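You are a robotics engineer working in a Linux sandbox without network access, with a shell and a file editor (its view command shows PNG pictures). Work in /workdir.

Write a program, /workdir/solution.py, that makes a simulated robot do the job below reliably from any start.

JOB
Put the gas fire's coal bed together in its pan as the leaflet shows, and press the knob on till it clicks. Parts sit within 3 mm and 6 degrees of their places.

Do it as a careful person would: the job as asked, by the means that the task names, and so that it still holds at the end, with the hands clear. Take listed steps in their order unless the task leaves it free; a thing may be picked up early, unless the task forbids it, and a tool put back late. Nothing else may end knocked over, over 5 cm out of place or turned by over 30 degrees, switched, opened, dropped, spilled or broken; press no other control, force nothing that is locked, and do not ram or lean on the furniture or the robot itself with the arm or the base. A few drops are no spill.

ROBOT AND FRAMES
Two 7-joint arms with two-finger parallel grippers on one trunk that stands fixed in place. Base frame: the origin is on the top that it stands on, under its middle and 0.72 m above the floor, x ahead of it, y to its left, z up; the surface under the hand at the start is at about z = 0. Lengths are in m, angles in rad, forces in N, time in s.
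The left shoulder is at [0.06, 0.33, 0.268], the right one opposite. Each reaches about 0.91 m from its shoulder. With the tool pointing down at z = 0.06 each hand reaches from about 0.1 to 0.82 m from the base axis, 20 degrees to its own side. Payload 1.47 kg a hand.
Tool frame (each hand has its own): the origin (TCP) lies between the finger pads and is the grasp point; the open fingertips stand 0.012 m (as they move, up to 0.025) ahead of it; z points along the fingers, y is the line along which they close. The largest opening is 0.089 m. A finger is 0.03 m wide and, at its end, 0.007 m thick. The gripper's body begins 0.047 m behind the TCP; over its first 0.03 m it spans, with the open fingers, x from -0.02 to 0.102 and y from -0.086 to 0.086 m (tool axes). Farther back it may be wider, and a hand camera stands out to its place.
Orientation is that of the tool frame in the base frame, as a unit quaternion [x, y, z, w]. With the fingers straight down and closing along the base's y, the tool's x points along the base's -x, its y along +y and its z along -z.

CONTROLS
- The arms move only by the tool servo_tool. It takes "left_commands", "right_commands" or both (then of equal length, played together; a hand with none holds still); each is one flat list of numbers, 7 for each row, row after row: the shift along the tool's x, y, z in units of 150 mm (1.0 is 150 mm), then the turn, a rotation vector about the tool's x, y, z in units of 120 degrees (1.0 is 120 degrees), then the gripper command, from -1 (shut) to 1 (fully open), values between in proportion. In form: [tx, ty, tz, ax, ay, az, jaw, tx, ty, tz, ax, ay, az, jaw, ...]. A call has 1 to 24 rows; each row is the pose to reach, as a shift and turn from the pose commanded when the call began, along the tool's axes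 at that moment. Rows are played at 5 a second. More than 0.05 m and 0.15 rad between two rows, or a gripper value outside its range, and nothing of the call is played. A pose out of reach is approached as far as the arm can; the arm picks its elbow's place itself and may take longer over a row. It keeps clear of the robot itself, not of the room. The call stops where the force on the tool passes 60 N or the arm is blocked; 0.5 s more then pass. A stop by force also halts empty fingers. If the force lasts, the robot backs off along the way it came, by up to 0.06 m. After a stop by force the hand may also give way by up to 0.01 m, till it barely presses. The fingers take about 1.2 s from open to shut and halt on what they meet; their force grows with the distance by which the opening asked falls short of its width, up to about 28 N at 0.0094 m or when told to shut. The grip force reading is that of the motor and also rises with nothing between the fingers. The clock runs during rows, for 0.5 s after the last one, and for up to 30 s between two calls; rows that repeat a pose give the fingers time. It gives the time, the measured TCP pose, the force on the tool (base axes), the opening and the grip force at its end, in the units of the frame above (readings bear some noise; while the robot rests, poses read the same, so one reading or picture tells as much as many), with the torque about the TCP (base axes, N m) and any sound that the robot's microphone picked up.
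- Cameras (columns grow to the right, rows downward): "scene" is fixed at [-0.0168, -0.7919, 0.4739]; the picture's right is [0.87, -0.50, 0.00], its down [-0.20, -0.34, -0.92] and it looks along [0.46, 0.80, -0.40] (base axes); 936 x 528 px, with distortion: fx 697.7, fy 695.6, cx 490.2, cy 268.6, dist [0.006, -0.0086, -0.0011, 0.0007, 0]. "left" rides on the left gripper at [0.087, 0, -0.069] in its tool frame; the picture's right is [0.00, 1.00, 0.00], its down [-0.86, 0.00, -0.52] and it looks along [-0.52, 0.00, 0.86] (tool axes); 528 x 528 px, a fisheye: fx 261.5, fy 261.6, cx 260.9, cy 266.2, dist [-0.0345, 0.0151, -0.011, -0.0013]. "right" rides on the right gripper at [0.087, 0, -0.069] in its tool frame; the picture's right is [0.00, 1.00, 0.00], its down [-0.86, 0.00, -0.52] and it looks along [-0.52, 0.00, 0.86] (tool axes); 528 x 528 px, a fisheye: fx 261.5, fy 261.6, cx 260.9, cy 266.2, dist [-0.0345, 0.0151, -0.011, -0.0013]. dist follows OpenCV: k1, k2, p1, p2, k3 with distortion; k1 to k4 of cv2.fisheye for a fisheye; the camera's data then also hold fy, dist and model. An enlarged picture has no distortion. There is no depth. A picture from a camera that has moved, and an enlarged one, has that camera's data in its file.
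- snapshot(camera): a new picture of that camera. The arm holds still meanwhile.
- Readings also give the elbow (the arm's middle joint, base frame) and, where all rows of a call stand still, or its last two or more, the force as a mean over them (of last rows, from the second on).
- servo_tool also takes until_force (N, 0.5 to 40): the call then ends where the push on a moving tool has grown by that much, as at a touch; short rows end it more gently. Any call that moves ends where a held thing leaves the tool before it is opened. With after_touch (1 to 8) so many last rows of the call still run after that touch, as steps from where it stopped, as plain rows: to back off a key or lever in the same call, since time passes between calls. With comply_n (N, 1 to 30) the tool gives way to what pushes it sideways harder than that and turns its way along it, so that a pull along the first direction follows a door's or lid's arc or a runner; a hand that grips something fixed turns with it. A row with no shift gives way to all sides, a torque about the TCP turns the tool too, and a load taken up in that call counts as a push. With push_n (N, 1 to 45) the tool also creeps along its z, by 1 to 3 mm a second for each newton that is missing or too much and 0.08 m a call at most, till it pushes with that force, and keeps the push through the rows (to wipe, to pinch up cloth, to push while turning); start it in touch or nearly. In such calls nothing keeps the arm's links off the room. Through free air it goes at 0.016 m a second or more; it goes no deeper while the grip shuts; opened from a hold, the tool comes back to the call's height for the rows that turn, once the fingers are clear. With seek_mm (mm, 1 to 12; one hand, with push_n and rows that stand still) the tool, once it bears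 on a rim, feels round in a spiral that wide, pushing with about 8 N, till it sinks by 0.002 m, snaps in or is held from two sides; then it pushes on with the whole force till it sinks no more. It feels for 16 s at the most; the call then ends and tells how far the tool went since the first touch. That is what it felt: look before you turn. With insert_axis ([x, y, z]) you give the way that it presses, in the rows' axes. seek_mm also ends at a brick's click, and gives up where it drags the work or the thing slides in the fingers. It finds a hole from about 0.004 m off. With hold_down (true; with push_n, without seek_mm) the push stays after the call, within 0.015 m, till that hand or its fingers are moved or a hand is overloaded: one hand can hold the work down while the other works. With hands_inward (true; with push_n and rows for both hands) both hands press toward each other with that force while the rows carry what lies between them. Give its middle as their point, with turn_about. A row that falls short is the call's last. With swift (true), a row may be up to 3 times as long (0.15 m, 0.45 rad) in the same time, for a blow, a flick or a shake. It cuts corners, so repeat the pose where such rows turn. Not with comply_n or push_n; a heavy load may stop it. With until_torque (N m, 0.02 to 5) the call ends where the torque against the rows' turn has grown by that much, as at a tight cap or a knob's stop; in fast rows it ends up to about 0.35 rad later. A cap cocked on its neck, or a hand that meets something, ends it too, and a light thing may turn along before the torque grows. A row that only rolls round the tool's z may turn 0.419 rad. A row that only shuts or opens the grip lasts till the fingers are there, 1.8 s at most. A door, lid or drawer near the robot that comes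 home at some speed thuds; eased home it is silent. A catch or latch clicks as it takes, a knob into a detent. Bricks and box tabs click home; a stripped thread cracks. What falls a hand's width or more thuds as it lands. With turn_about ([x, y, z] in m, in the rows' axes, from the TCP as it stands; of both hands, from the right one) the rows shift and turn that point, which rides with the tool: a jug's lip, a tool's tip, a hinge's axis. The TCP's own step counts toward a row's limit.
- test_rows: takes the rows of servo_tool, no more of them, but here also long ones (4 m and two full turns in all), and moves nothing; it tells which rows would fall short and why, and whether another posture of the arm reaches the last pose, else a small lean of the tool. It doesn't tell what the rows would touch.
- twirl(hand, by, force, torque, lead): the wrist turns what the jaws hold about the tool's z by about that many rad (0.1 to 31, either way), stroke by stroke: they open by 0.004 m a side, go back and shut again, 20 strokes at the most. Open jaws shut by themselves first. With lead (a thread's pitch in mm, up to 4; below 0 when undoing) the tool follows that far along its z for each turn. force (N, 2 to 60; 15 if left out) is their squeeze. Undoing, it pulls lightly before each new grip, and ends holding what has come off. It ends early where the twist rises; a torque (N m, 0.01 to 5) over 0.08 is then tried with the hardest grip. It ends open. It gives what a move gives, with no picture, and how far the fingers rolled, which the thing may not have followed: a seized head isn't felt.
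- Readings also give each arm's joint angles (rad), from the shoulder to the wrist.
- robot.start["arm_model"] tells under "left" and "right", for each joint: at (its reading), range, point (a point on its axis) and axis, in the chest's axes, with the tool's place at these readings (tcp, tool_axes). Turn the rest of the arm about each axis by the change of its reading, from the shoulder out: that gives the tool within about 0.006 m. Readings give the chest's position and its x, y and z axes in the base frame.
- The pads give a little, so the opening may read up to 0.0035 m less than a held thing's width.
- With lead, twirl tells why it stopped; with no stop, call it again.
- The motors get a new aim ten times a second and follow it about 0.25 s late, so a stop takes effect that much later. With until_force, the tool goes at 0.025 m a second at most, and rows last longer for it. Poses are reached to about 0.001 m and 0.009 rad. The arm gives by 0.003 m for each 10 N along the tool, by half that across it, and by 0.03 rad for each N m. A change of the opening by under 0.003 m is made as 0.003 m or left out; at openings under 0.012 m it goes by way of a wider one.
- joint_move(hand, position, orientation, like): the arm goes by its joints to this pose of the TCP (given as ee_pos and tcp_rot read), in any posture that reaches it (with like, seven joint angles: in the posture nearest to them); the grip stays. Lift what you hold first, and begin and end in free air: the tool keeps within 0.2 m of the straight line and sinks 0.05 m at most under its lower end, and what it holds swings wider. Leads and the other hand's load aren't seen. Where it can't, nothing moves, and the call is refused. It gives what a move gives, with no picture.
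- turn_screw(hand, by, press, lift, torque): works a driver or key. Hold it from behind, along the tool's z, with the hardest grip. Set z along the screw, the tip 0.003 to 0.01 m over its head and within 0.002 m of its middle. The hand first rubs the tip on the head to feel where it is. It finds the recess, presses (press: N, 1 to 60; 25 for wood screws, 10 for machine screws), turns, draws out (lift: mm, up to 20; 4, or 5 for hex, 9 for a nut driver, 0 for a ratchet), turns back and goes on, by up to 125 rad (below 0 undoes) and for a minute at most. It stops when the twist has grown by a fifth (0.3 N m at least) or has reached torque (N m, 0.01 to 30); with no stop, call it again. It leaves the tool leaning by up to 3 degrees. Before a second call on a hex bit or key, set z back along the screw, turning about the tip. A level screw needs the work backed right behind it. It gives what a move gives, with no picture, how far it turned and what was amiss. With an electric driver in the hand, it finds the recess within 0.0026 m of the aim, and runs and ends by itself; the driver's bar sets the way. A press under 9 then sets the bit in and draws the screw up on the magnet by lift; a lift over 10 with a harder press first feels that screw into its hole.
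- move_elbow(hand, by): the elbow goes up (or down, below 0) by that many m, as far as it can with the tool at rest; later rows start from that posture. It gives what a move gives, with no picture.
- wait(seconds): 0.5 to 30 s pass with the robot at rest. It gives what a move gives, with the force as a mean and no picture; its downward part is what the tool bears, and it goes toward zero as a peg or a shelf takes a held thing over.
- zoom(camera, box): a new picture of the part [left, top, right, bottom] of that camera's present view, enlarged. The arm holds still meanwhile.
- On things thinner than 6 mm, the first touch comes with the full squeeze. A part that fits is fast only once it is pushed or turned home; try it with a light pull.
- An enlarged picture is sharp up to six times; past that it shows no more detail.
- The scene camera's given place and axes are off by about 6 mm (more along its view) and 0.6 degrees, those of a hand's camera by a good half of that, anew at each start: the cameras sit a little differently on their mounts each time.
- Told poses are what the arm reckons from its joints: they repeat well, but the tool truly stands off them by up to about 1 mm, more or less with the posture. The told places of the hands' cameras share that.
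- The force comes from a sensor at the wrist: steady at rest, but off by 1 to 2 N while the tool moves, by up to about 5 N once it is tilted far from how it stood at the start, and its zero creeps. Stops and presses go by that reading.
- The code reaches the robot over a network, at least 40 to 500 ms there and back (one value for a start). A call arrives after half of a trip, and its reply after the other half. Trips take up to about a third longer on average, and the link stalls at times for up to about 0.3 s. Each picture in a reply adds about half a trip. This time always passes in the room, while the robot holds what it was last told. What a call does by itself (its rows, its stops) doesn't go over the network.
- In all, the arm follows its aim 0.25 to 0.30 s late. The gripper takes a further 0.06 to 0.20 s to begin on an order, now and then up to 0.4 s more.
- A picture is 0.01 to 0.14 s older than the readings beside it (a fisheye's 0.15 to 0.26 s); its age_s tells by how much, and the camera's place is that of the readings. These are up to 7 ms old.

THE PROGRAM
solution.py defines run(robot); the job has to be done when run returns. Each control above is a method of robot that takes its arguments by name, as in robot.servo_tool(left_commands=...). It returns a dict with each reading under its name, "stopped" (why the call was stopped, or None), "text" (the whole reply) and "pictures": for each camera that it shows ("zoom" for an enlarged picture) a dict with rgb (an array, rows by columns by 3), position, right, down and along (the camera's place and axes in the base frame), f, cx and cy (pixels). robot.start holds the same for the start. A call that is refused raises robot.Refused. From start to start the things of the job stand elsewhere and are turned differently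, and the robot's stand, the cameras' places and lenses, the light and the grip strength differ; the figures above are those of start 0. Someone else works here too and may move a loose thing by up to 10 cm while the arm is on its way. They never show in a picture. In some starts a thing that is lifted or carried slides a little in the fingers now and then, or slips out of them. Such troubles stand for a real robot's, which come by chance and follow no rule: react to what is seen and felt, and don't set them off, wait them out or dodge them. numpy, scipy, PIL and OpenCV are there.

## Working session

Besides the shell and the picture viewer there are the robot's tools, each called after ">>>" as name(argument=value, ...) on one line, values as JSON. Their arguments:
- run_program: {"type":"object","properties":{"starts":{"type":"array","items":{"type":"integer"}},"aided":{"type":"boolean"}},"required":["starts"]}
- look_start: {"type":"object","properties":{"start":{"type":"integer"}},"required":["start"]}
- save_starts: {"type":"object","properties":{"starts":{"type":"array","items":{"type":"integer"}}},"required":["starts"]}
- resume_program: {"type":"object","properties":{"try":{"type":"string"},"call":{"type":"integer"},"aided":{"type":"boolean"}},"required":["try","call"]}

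Start 0 reads:
time: 0.0
left_ee_pos: [0.342, 0.1907, 0.3433]
left_tcp_rot: [0.001, 1.0, 0.0, 0.0]
left_wrist_force: [0.0, 0.0, 0.0]
left_ft_torque: [0.0, 0.0, 0.0]
left_grip_width: 0.0888
left_finger_force: 0.1
left_joint angles: [1.155, -0.654, -0.482, 2.208, -0.286, 1.532, -2.368]
left_elbow: [0.0249, 0.469, 0.5289]
right_ee_pos: [0.3785, -0.1002, 0.3114]
right_tcp_rot: [0.0, 1.0, 0.0, 0.0]
right_wrist_force: [0.0, 0.0, 0.0]
right_ft_torque: [0.0, 0.0, 0.0]
right_grip_width: 0.0888
right_finger_force: 0.0
right_joint angles: [0.833, -0.297, -0.18, 2.101, -0.054, 1.335, -2.466]
right_elbow: [0.042, -0.3629, 0.563]
chest position: [-0.0001, -0.0, 0.2679]
chest axes: [[1.0, -0.0003, 0.0], [0.0003, 1.0, 0.0], [0.0, 0.0, 1.0]]
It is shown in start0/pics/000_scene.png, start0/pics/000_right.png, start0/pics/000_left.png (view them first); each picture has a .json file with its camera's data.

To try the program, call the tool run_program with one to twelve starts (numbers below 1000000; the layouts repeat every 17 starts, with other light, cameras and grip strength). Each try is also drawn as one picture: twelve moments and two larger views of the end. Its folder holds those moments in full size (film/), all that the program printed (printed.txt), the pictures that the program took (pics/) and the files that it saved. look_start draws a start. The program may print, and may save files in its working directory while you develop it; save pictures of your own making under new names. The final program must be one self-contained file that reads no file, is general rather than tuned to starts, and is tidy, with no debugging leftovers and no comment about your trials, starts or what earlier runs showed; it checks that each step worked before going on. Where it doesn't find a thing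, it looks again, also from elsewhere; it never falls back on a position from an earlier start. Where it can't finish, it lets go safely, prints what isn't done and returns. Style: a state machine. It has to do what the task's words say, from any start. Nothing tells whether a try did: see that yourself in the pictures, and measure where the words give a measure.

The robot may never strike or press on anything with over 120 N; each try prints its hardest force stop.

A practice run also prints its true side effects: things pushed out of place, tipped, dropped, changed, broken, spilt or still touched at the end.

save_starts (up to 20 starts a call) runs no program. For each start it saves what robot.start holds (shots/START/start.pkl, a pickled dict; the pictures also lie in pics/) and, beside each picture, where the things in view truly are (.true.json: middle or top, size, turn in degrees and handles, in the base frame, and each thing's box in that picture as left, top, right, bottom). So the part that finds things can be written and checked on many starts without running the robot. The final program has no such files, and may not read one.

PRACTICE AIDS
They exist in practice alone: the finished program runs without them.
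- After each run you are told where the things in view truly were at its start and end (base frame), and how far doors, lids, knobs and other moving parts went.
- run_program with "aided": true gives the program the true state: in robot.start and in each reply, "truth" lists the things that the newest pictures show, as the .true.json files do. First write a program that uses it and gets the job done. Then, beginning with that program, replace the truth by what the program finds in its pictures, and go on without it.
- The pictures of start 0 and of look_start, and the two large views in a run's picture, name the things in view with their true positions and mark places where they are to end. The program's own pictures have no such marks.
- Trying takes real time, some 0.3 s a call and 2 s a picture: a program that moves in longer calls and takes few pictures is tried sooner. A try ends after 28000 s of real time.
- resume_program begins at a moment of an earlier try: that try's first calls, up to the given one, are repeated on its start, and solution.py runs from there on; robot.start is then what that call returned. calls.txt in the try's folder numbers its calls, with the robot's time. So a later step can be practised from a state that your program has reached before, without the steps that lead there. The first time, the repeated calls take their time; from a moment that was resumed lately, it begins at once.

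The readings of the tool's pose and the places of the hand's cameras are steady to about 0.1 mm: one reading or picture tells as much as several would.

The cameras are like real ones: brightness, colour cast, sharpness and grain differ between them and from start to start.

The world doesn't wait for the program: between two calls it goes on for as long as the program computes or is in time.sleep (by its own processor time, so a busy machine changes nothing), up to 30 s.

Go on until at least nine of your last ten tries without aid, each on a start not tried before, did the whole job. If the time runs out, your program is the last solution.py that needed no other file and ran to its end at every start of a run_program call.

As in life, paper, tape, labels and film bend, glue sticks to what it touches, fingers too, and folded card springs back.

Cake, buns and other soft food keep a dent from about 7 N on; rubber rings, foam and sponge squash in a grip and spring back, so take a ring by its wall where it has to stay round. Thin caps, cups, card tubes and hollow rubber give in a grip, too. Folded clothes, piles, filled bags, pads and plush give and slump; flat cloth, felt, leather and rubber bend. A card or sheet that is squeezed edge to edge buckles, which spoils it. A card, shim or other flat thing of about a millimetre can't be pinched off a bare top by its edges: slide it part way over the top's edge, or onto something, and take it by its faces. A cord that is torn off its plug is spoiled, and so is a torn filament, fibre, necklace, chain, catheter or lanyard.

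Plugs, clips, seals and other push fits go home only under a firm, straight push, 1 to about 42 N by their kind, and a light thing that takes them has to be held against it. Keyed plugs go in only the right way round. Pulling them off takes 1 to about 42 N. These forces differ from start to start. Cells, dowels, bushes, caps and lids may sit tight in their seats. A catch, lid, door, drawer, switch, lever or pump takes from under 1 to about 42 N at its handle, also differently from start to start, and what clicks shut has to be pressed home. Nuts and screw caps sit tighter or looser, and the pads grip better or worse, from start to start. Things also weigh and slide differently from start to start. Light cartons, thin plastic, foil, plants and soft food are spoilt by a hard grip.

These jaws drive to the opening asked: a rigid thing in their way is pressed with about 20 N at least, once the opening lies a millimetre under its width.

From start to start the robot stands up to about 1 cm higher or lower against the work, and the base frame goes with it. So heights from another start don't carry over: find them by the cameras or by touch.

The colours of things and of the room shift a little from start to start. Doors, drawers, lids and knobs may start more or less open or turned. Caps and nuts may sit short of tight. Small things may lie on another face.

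```bash
cd /workdir; ls -laR . | head -50; cat start0/pics/*.json; nproc; free -g; python3 -c "import cv2, scipy, numpy; print(cv2.__version__, scipy.__version__, numpy.__version__)"; pip list 2>/dev/null
```

```text
.:
total 16
drwxr-xr-x  4 agent agent 4096 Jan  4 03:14 .
drwxr-xr-x 22 root  root  4096 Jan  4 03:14 ..
drwxr-xr-x  2 agent agent 4096 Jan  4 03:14 pics
drwxr-xr-x  3 agent agent 4096 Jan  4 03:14 start0

./pics:
total 8
drwxr-xr-x 2 agent agent 4096 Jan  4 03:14 .
drwxr-xr-x 4 agent agent 4096 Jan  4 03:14 ..

./start0:
total 12
drwxr-xr-x 3 agent agent 4096 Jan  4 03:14 .
drwxr-xr-x 4 agent agent 4096 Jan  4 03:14 ..
drwxr-xr-x 2 agent agent 4096 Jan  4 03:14 pics

./start0/pics:
total 1408
drwxr-xr-x 2 agent agent   4096 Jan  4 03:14 .
drwxr-xr-x 3 agent agent   4096 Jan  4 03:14 ..
-rw-r--r-- 1 agent agent    272 Jan  1  1970 000_left.json
-rw-r--r-- 1 agent agent 414426 Jan  1  1970 000_left.png
-rw-r--r-- 1 agent agent    273 Jan  1  1970 000_right.json
-rw-r--r-- 1 agent agent 369994 Jan  1  1970 000_right.png
-rw-r--r-- 1 agent agent    277 Jan  1  1970 000_scene.json
-rw-r--r-- 1 agent agent 629785 Jan  1  1970 000_scene.png
{"position": [0.257, 0.1917, 0.412], "right": [0.0012, 1.0, -0.0009], "down": [0.8563, -0.0005, 0.5164], "along": [0.5164, -0.0014, -0.8563], "f": 261.5, "cx": 260.9, "cy": 266.2, "fy": 261.6, "dist": [-0.0345, 0.0151, -0.011, -0.0013], "model": "fisheye", "age_s": 0.213}{"position": [0.2918, -0.0998, 0.3808], "right": [0.0007, 1.0, -0.002], "down": [0.8567, 0.0004, 0.5158], "along": [0.5158, -0.0021, -0.8567], "f": 261.5, "cx": 260.9, "cy": 266.2, "fy": 261.6, "dist": [-0.0345, 0.0151, -0.011, -0.0013], "model": "fisheye", "age_s": 0.189}{"position": [-0.0168, -0.7919, 0.4739], "right": [0.8674, -0.4976, 0.0], "down": [-0.197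, -0.3434, -0.9183], "along": [0.4569, 0.7966, -0.3959], "f": 697.7, "cx": 490.2, "cy": 268.6, "fy": 695.6, "dist": [0.006, -0.0086, -0.0011, 0.0007, 0], "model": "radial", "age_s": 0.094}2
               total        used        free      shared  buff/cache   available
Mem:               3           0           3           0           0           3
Swap:              0           0           0
4.12.0 1.16.1 2.3.5
```

View /workdir/start0/pics/000_scene.png

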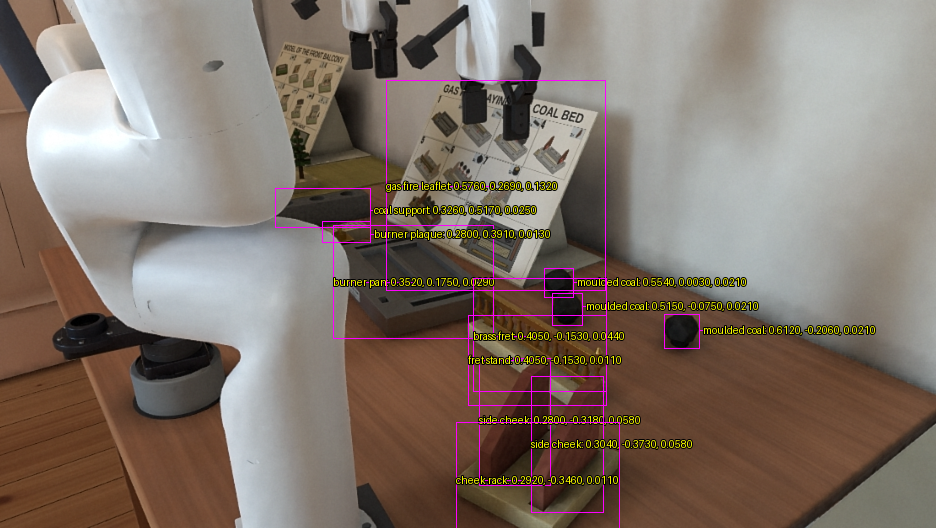

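View /workdir/start0/pics/000_right.png

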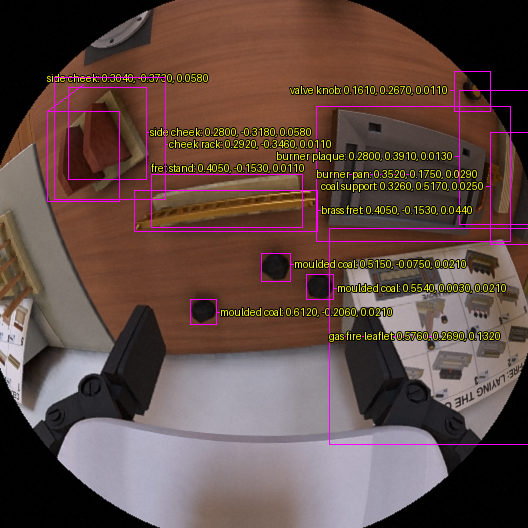

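View /workdir/start0/pics/000_left.png

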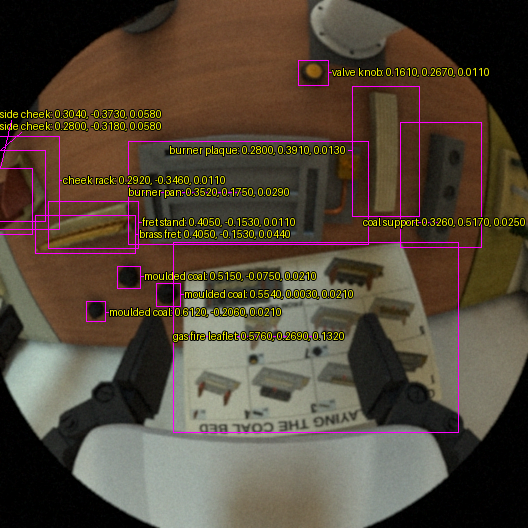

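>>> save_starts(starts=[0,1,2,3,4,5,6,7,8,9,10,11,12,13,14,15,16])

```text
shots/0: start.pkl, pics/000_scene.true.json, pics/000_right.true.json, pics/000_left.true.json
shots/1: start.pkl, pics/000_scene.true.json, pics/000_right.true.json, pics/000_left.true.json
shots/2: start.pkl, pics/000_scene.true.json, pics/000_right.true.json, pics/000_left.true.json
shots/3: start.pkl, pics/000_scene.true.json, pics/000_right.true.json, pics/000_left.true.json
shots/4: start.pkl, pics/000_scene.true.json, pics/000_right.true.json, pics/000_left.true.json
shots/5: start.pkl, pics/000_scene.true.json, pics/000_right.true.json, pics/000_left.true.json
shots/6: start.pkl, pics/000_scene.true.json, pics/000_right.true.json, pics/000_left.true.json
shots/7: start.pkl, pics/000_scene.true.json, pics/000_right.true.json, pics/000_left.true.json
shots/8: start.pkl, pics/000_scene.true.json, pics/000_right.true.json, pics/000_left.true.json
shots/9: start.pkl, pics/000_scene.true.json, pics/000_right.true.json, pics/000_left.true.json
shots/10: start.pkl, pics/000_scene.true.json, pics/000_right.true.json, pics/000_left.true.json
shots/11: start.pkl, pics/000_scene.true.json, pics/000_right.true.json, pics/000_left.true.json
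shots/12: start.pkl, pics/000_scene.true.json, pics/000_right.true.json, pics/000_left.true.json
shots/13: start.pkl, pics/000_scene.true.json, pics/000_right.true.json, pics/000_left.true.json
shots/14: start.pkl, pics/000_scene.true.json, pics/000_right.true.json, pics/000_left.true.json
shots/15: start.pkl, pics/000_scene.true.json, pics/000_right.true.json, pics/000_left.true.json
shots/16: start.pkl, pics/000_scene.true.json, pics/000_right.true.json, pics/000_left.true.json
```

>>> look_start(start=1)

```text
time: 0.0
left_ee_pos: [0.4338, 0.3928, 0.2709]
left_tcp_rot: [0.001, 1.0, 0.0, 0.0]
left_wrist_force: [0.0, 0.0, 0.0]
left_ft_torque: [0.0, 0.0, 0.0]
left_grip_width: 0.0887
left_finger_force: 0.2
left_joint angles: [-0.815, -0.4, 0.56, 2.246, 0.22, 1.244, 2.777]
left_elbow: [0.0309, 0.258, 0.5549]
right_ee_pos: [0.3875, -0.0535, 0.3468]
right_tcp_rot: [0.0, 1.0, 0.0, 0.0]
right_wrist_force: [0.0, 0.0, 0.0]
right_ft_torque: [0.0, 0.0, 0.0]
right_grip_width: 0.0887
right_finger_force: 0.0
right_joint angles: [0.637, -0.169, 0.058, 1.881, 0.009, 1.428, -2.449]
right_elbow: [0.06, -0.3263, 0.566]
chest position: [-0.0, -0.0, 0.268]
chest axes: [[1.0, -0.0005, 0.0], [0.0005, 1.0, 0.0], [0.0, 0.0, 1.0]]
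pictures: runs/002_start1/pics/000_scene.png, runs/002_start1/pics/000_right.png, runs/002_start1/pics/000_left.png
```

```bash
cd /workdir; ls shots/0 shots/0/pics; cat shots/0/pics/*.true.json; python3 -c "
import pickle
s=pickle.load(open('shots/0/start.pkl','rb'))
for k,v in s.items():
    if k=='pictures':
        for c,p in v.items(): print(c,{a:(b if a!='rgb' else b.shape) for a,b in p.items()})
    else: print(k,repr(v))
"
```

```text
shots/0:
pics
start.pkl

shots/0/pics:
000_left.json
000_left.png
000_left.true.json
000_right.json
000_right.png
000_right.true.json
000_scene.json
000_scene.png
000_scene.true.json
{"time_s": 0.0, "things": [{"name": "burner pan", "centre": [0.352, 0.175, 0.029], "size": [0.35, 0.17, 0.058], "yaw": -90.0, "tilt": 0, "foot_top_z": [0.0, 0.058], "box": [128, 141, 368, 244]}, {"name": "burner plaque", "centre": [0.28, 0.391, 0.013], "size": [0.2, 0.038, 0.026], "yaw": 5.0, "tilt": 0, "foot_top_z": [0.0, 0.026], "box": [352, 86, 419, 216]}, {"name": "coal support", "centre": [0.326, 0.517, 0.025], "size": [0.2, 0.05, 0.05], "yaw": 1.0, "tilt": 0, "foot_top_z": [0.0, 0.05], "box": [400, 122, 481, 247]}, {"name": "moulded coal", "centre": [0.554, 0.003, 0.021], "size": [0.047, 0.047, 0.042], "yaw": -82.0, "tilt": 0, "foot_top_z": [0.0, 0.042], "box": [156, 283, 180, 306]}, {"name": "moulded coal", "centre": [0.515, -0.075, 0.021], "size": [0.047, 0.047, 0.042], "yaw": 14.0, "tilt": 0, "foot_top_z": [0.0, 0.042], "box": [117, 266, 140, 288]}, {"name": "moulded coal", "centre": [0.612, -0.206, 0.021], "size": [0.047, 0.047, 0.042], "yaw": 86.0, "tilt": 0, "foot_top_z": [0.0, 0.042], "box": [86, 301, 105, 321]}, {"name": "side cheek", "centre": [0.28, -0.318, 0.058], "size": [0.014, 0.104, 0.1], "yaw": -66.0, "tilt": 0, "foot_top_z": [0.008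, 0.108], "box": [-3, 150, 45, 221]}, {"name": "side cheek", "centre": [0.304, -0.373, 0.058], "size": [0.014, 0.104, 0.1], "yaw": -66.0, "tilt": 0, "foot_top_z": [0.008, 0.108], "box": [-10, 168, 32, 234]}, {"name": "brass fret", "centre": [0.405, -0.153, 0.044], "size": [0.25, 0.01, 0.073], "yaw": -83.0, "tilt": 0, "foot_top_z": [0.008, 0.081], "box": [35, 215, 135, 253]}, {"name": "valve knob", "centre": [0.161, 0.267, 0.011], "size": [0.034, 0.034, 0.022], "yaw": -156.0, "tilt": 0, "foot_top_z": [0.0, 0.022], "box": [298, 60, 328, 85]}, {"name": "fret stand", "centre": [0.405, -0.153, 0.011], "size": [0.22, 0.05, 0.022], "yaw": -83.0, "tilt": 0, "foot_top_z": [0.0, 0.022], "box": [48, 201, 138, 248]}, {"name": "gas fire leaflet", "centre": [0.576, 0.269, 0.132], "size": [0.42, 0.193, 0.265], "yaw": -81.0, "tilt": 0, "foot_top_z": [0.0, 0.265], "box": [173, 242, 458, 432]}, {"name": "cheek rack", "centre": [0.292, -0.346, 0.011], "size": [0.11, 0.13, 0.022], "yaw": -66.0, "tilt": 0, "foot_top_z": [0.0, 0.022], "box": [-4, 136, 59, 229]}]}{"time_s": 0.0, "things": [{"name": "burner pan", "centre": [0.352, 0.175, 0.029], "size": [0.35, 0.17, 0.058], "yaw": -90.0, "tilt": 0, "foot_top_z": [0.0, 0.058], "box": [316, 106, 510, 241]}, {"name": "burner plaque", "centre": [0.28, 0.391, 0.013], "size": [0.2, 0.038, 0.026], "yaw": 5.0, "tilt": 0, "foot_top_z": [0.0, 0.026], "box": [459, 90, 539, 224]}, {"name": "coal support", "centre": [0.326, 0.517, 0.025], "size": [0.2, 0.05, 0.05], "yaw": 1.0, "tilt": 0, "foot_top_z": [0.0, 0.05], "box": [490, 132, 543, 244]}, {"name": "moulded coal", "centre": [0.554, 0.003, 0.021], "size": [0.047, 0.047, 0.042], "yaw": -82.0, "tilt": 0, "foot_top_z": [0.0, 0.042], "box": [306, 274, 333, 299]}, {"name": "moulded coal", "centre": [0.515, -0.075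, 0.021], "size": [0.047, 0.047, 0.042], "yaw": 14.0, "tilt": 0, "foot_top_z": [0.0, 0.042], "box": [261, 253, 290, 281]}, {"name": "moulded coal", "centre": [0.612, -0.206, 0.021], "size": [0.047, 0.047, 0.042], "yaw": 86.0, "tilt": 0, "foot_top_z": [0.0, 0.042], "box": [190, 299, 216, 324]}, {"name": "side cheek", "centre": [0.28, -0.318, 0.058], "size": [0.014, 0.104, 0.1], "yaw": -66.0, "tilt": 0, "foot_top_z": [0.008, 0.108], "box": [68, 87, 146, 179]}, {"name": "side cheek", "centre": [0.304, -0.373, 0.058], "size": [0.014, 0.104, 0.1], "yaw": -66.0, "tilt": 0, "foot_top_z": [0.008, 0.108], "box": [47, 111, 119, 201]}, {"name": "brass fret", "centre": [0.405, -0.153, 0.044], "size": [0.25, 0.01, 0.073], "yaw": -83.0, "tilt": 0, "foot_top_z": [0.008, 0.081], "box": [134, 190, 317, 231]}, {"name": "valve knob", "centre": [0.161, 0.267, 0.011], "size": [0.034, 0.034, 0.022], "yaw": -156.0, "tilt": 0, "foot_top_z": [0.0, 0.022], "box": [454, 71, 490, 111]}, {"name": "fret stand", "centre": [0.405, -0.153, 0.011], "size": [0.22, 0.05, 0.022], "yaw": -83.0, "tilt": 0, "foot_top_z": [0.0, 0.022], "box": [151, 174, 302, 227]}, {"name": "gas fire leaflet", "centre": [0.576, 0.269, 0.132], "size": [0.42, 0.193, 0.265], "yaw": -81.0, "tilt": 0, "foot_top_z": [0.0, 0.265], "box": [329, 228, 543, 444]}, {"name": "cheek rack", "centre": [0.292, -0.346, 0.011], "size": [0.11, 0.13, 0.022], "yaw": -66.0, "tilt": 0, "foot_top_z": [0.0, 0.022], "box": [54, 77, 165, 199]}]}{"time_s": 0.0, "things": [{"name": "burner pan", "centre": [0.352, 0.175, 0.029], "size": [0.35, 0.17, 0.058], "yaw": -90.0, "tilt": 0, "foot_top_z": [0.0, 0.058], "box": [333, 225, 493, 338]}, {"name": "burner plaque", "centre": [0.28, 0.391, 0.013], "size": [0.2, 0.038, 0.026], "yaw": 5.0, "tilt": 0, "foot_top_z":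 [0.0, 0.026], "box": [322, 221, 370, 242]}, {"name": "coal support", "centre": [0.326, 0.517, 0.025], "size": [0.2, 0.05, 0.05], "yaw": 1.0, "tilt": 0, "foot_top_z": [0.0, 0.05], "box": [275, 188, 370, 227]}, {"name": "moulded coal", "centre": [0.554, 0.003, 0.021], "size": [0.047, 0.047, 0.042], "yaw": -82.0, "tilt": 0, "foot_top_z": [0.0, 0.042], "box": [544, 268, 573, 297]}, {"name": "moulded coal", "centre": [0.515, -0.075, 0.021], "size": [0.047, 0.047, 0.042], "yaw": 14.0, "tilt": 0, "foot_top_z": [0.0, 0.042], "box": [552, 293, 582, 325]}, {"name": "moulded coal", "centre": [0.612, -0.206, 0.021], "size": [0.047, 0.047, 0.042], "yaw": 86.0, "tilt": 0, "foot_top_z": [0.0, 0.042], "box": [664, 314, 699, 348]}, {"name": "side cheek", "centre": [0.28, -0.318, 0.058], "size": [0.014, 0.104, 0.1], "yaw": -66.0, "tilt": 0, "foot_top_z": [0.008, 0.108], "box": [479, 358, 550, 485]}, {"name": "side cheek", "centre": [0.304, -0.373, 0.058], "size": [0.014, 0.104, 0.1], "yaw": -66.0, "tilt": 0, "foot_top_z": [0.008, 0.108], "box": [531, 376, 603, 512]}, {"name": "brass fret", "centre": [0.405, -0.153, 0.044], "size": [0.25, 0.01, 0.073], "yaw": -83.0, "tilt": 0, "foot_top_z": [0.008, 0.081], "box": [473, 278, 606, 391]}, {"name": "valve knob", "centre": [0.161, 0.267, 0.011], "size": [0.034, 0.034, 0.022], "yaw": -156.0, "tilt": 0, "foot_top_z": [0.0, 0.022]}, {"name": "fret stand", "centre": [0.405, -0.153, 0.011], "size": [0.22, 0.05, 0.022], "yaw": -83.0, "tilt": 0, "foot_top_z": [0.0, 0.022], "box": [468, 315, 606, 405]}, {"name": "gas fire leaflet", "centre": [0.576, 0.269, 0.132], "size": [0.42, 0.193, 0.265], "yaw": -81.0, "tilt": 0, "foot_top_z": [0.0, 0.265], "box": [386, 80, 605, 290]}, {"name": "cheek rack", "centre": [0.292, -0.346, 0.011], "size": [0.11, 0.13,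 0.022], "yaw": -66.0, "tilt": 0, "foot_top_z": [0.0, 0.022], "box": [456, 422, 619, 544]}]}stopped None
text 'time: 0.0\nleft_ee_pos: [0.342, 0.1907, 0.3433]\nleft_tcp_rot: [0.001, 1.0, 0.0, 0.0]\nleft_wrist_force: [0.0, 0.0, 0.0]\nleft_ft_torque: [0.0, 0.0, 0.0]\nleft_grip_width: 0.0888\nleft_finger_force: 0.1\nleft_joint angles: [1.155, -0.654, -0.482, 2.208, -0.286, 1.532, -2.368]\nleft_elbow: [0.0249, 0.469, 0.5289]\nright_ee_pos: [0.3785, -0.1002, 0.3114]\nright_tcp_rot: [0.0, 1.0, 0.0, 0.0]\nright_wrist_force: [0.0, 0.0, 0.0]\nright_ft_torque: [0.0, 0.0, 0.0]\nright_grip_width: 0.0888\nright_finger_force: 0.0\nright_joint angles: [0.833, -0.297, -0.18, 2.101, -0.054, 1.335, -2.466]\nright_elbow: [0.042, -0.3629, 0.563]\nchest position: [-0.0001, -0.0, 0.2679]\nchest axes: [[1.0, -0.0003, 0.0], [0.0003, 1.0, 0.0], [0.0, 0.0, 1.0]]'
time 0.0
left_ee_pos [0.342, 0.1907, 0.3433]
left_tcp_rot [0.001, 1.0, 0.0, 0.0]
left_wrist_force [0.0, 0.0, 0.0]
left_ft_torque [0.0, 0.0, 0.0]
left_grip_width 0.0888
left_finger_force 0.1
left_joint angles [1.155, -0.654, -0.482, 2.208, -0.286, 1.532, -2.368]
left_elbow [0.0249, 0.469, 0.5289]
right_ee_pos [0.3785, -0.1002, 0.3114]
right_tcp_rot [0.0, 1.0, 0.0, 0.0]
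right_wrist_force [0.0, 0.0, 0.0]
right_ft_torque [0.0, 0.0, 0.0]
right_grip_width 0.0888
right_finger_force 0.0
right_joint angles [0.833, -0.297, -0.18, 2.101, -0.054, 1.335, -2.466]
right_elbow [0.042, -0.3629, 0.563]
chest position [-0.0001, -0.0, 0.2679]
chest axes [[1.0, -0.0003, 0.0], [0.0003, 1.0, 0.0], [0.0, 0.0, 1.0]]
scene {'position': array([-0.0168, -0.7919,  0.4739]), 'right': array([ 0.8674, -0.4976,  0.    ]), 'down': array([-0.197 , -0.3434, -0.9183]), 'along': array([ 0.4569,  0.7966, -0.3959]), 'f': 697.7, 'cx': 490.2, 'cy': 268.6, 'fy': 695.6, 'dist': array([ 0.006 , -0.0086, -0.0011,  0.0007,  0.    ]), 'model': 'radial', 'age_s': 0.094, 'rgb': (528, 936, 3)}
right {'position': array([ 0.2918, -0.0998,  0.3808]), 'right': array([ 7.e-04,  1.e+00, -2.e-03]), 'down': array([8.567e-01, 4.000e-04, 5.158e-01]), 'along': array([ 0.5158, -0.0021, -0.8567]), 'f': 261.5, 'cx': 260.9, 'cy': 266.2, 'fy': 261.6, 'dist': array([-0.0345,  0.0151, -0.011 , -0.0013]), 'model': 'fisheye', 'age_s': 0.189, 'rgb': (528, 528, 3)}
left {'position': array([0.257 , 0.1917, 0.412 ]), 'right': array([ 1.2e-03,  1.0e+00, -9.0e-04]), 'down': array([ 8.563e-01, -5.000e-04,  5.164e-01]), 'along': array([ 0.5164, -0.0014, -0.8563]), 'f': 261.5, 'cx': 260.9, 'cy': 266.2, 'fy': 261.6, 'dist': array([-0.0345,  0.0151, -0.011 , -0.0013]), 'model': 'fisheye', 'age_s': 0.213, 'rgb': (528, 528, 3)}
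arm_model {'left': {'at': [1.15628, -0.65415, -0.48241, 2.20697, -0.28658, 1.5331, -2.36876], 'range': [[-3.05433, 3.05433], [-2.02458, 2.05949], [-3.05433, 3.05433], [-0.05236, 3.15905], [-3.05433, 3.05433], [-1.65806, 3.10669], [-3.05433, 3.05433]], 'point': [[0.06, 0.33, 0.0], [0.06, 0.33, 0.0], [-0.0118, 0.4932, 0.2325], [0.0253, 0.4692, 0.2608], [0.2875, 0.2438, 0.3222], [0.2875, 0.2438, 0.3222], [0.3419, 0.1907, 0.2251]], 'axis': [[0.0, 0.0, -1.0], [0.9153, 0.4028, 0.0], [0.2451, -0.557, -0.7936], [0.6625, 0.6938, -0.2823], [-0.7149, 0.6982, 0.0379], [0.6987, 0.7154, 0.0002], [0.0, -0.0004, 1.0]], 'slides': [False, False, False, False, False, False, False], 'tcp': [0.3419, 0.1908, 0.0753], 'tool_axes': [[-1.0, 0.0007, 0.0], [0.0007, 1.0, 0.0004], [0.0, 0.0004, -1.0]]}, 'right': {'at': [0.83339, -0.29723, -0.17959, 2.10103, -0.05411, 1.3343, -2.46702], 'range': [[-3.05433, 3.05433], [-2.02458, 2.05949], [-3.05433, 3.05433], [-0.05236, 3.15905], [-3.05433, 3.05433], [-1.65806, 3.10669], [-3.05433, 3.05433]], 'point': [[0.06, -0.33, 0.0], [0.06, -0.33, 0.0], [0.0023, -0.3935, 0.2802], [0.0425, -0.3633, 0.2953], [0.3193, -0.1473, 0.2901], [0.3193, -0.1473, 0.2901], [0.3787, -0.1, 0.193]], 'axis': [[0.0, 0.0, 1.0], [-0.7402, 0.6724, 0.0], [-0.1969, -0.2168, 0.9562], [-0.6135, 0.788, 0.0523], [0.7593, 0.6068, -0.235], [-0.6243, 0.7812, -0.0002], [-0.0004, -0.0006, -1.0]], 'slides': [False, False, False, False, False, False, False], 'tcp': [0.3786, -0.1001, 0.0432], 'tool_axes': [[-1.0, 0.0004, 0.0004], [0.0004, 1.0, -0.0006], [-0.0004, -0.0006, -1.0]]}}
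```

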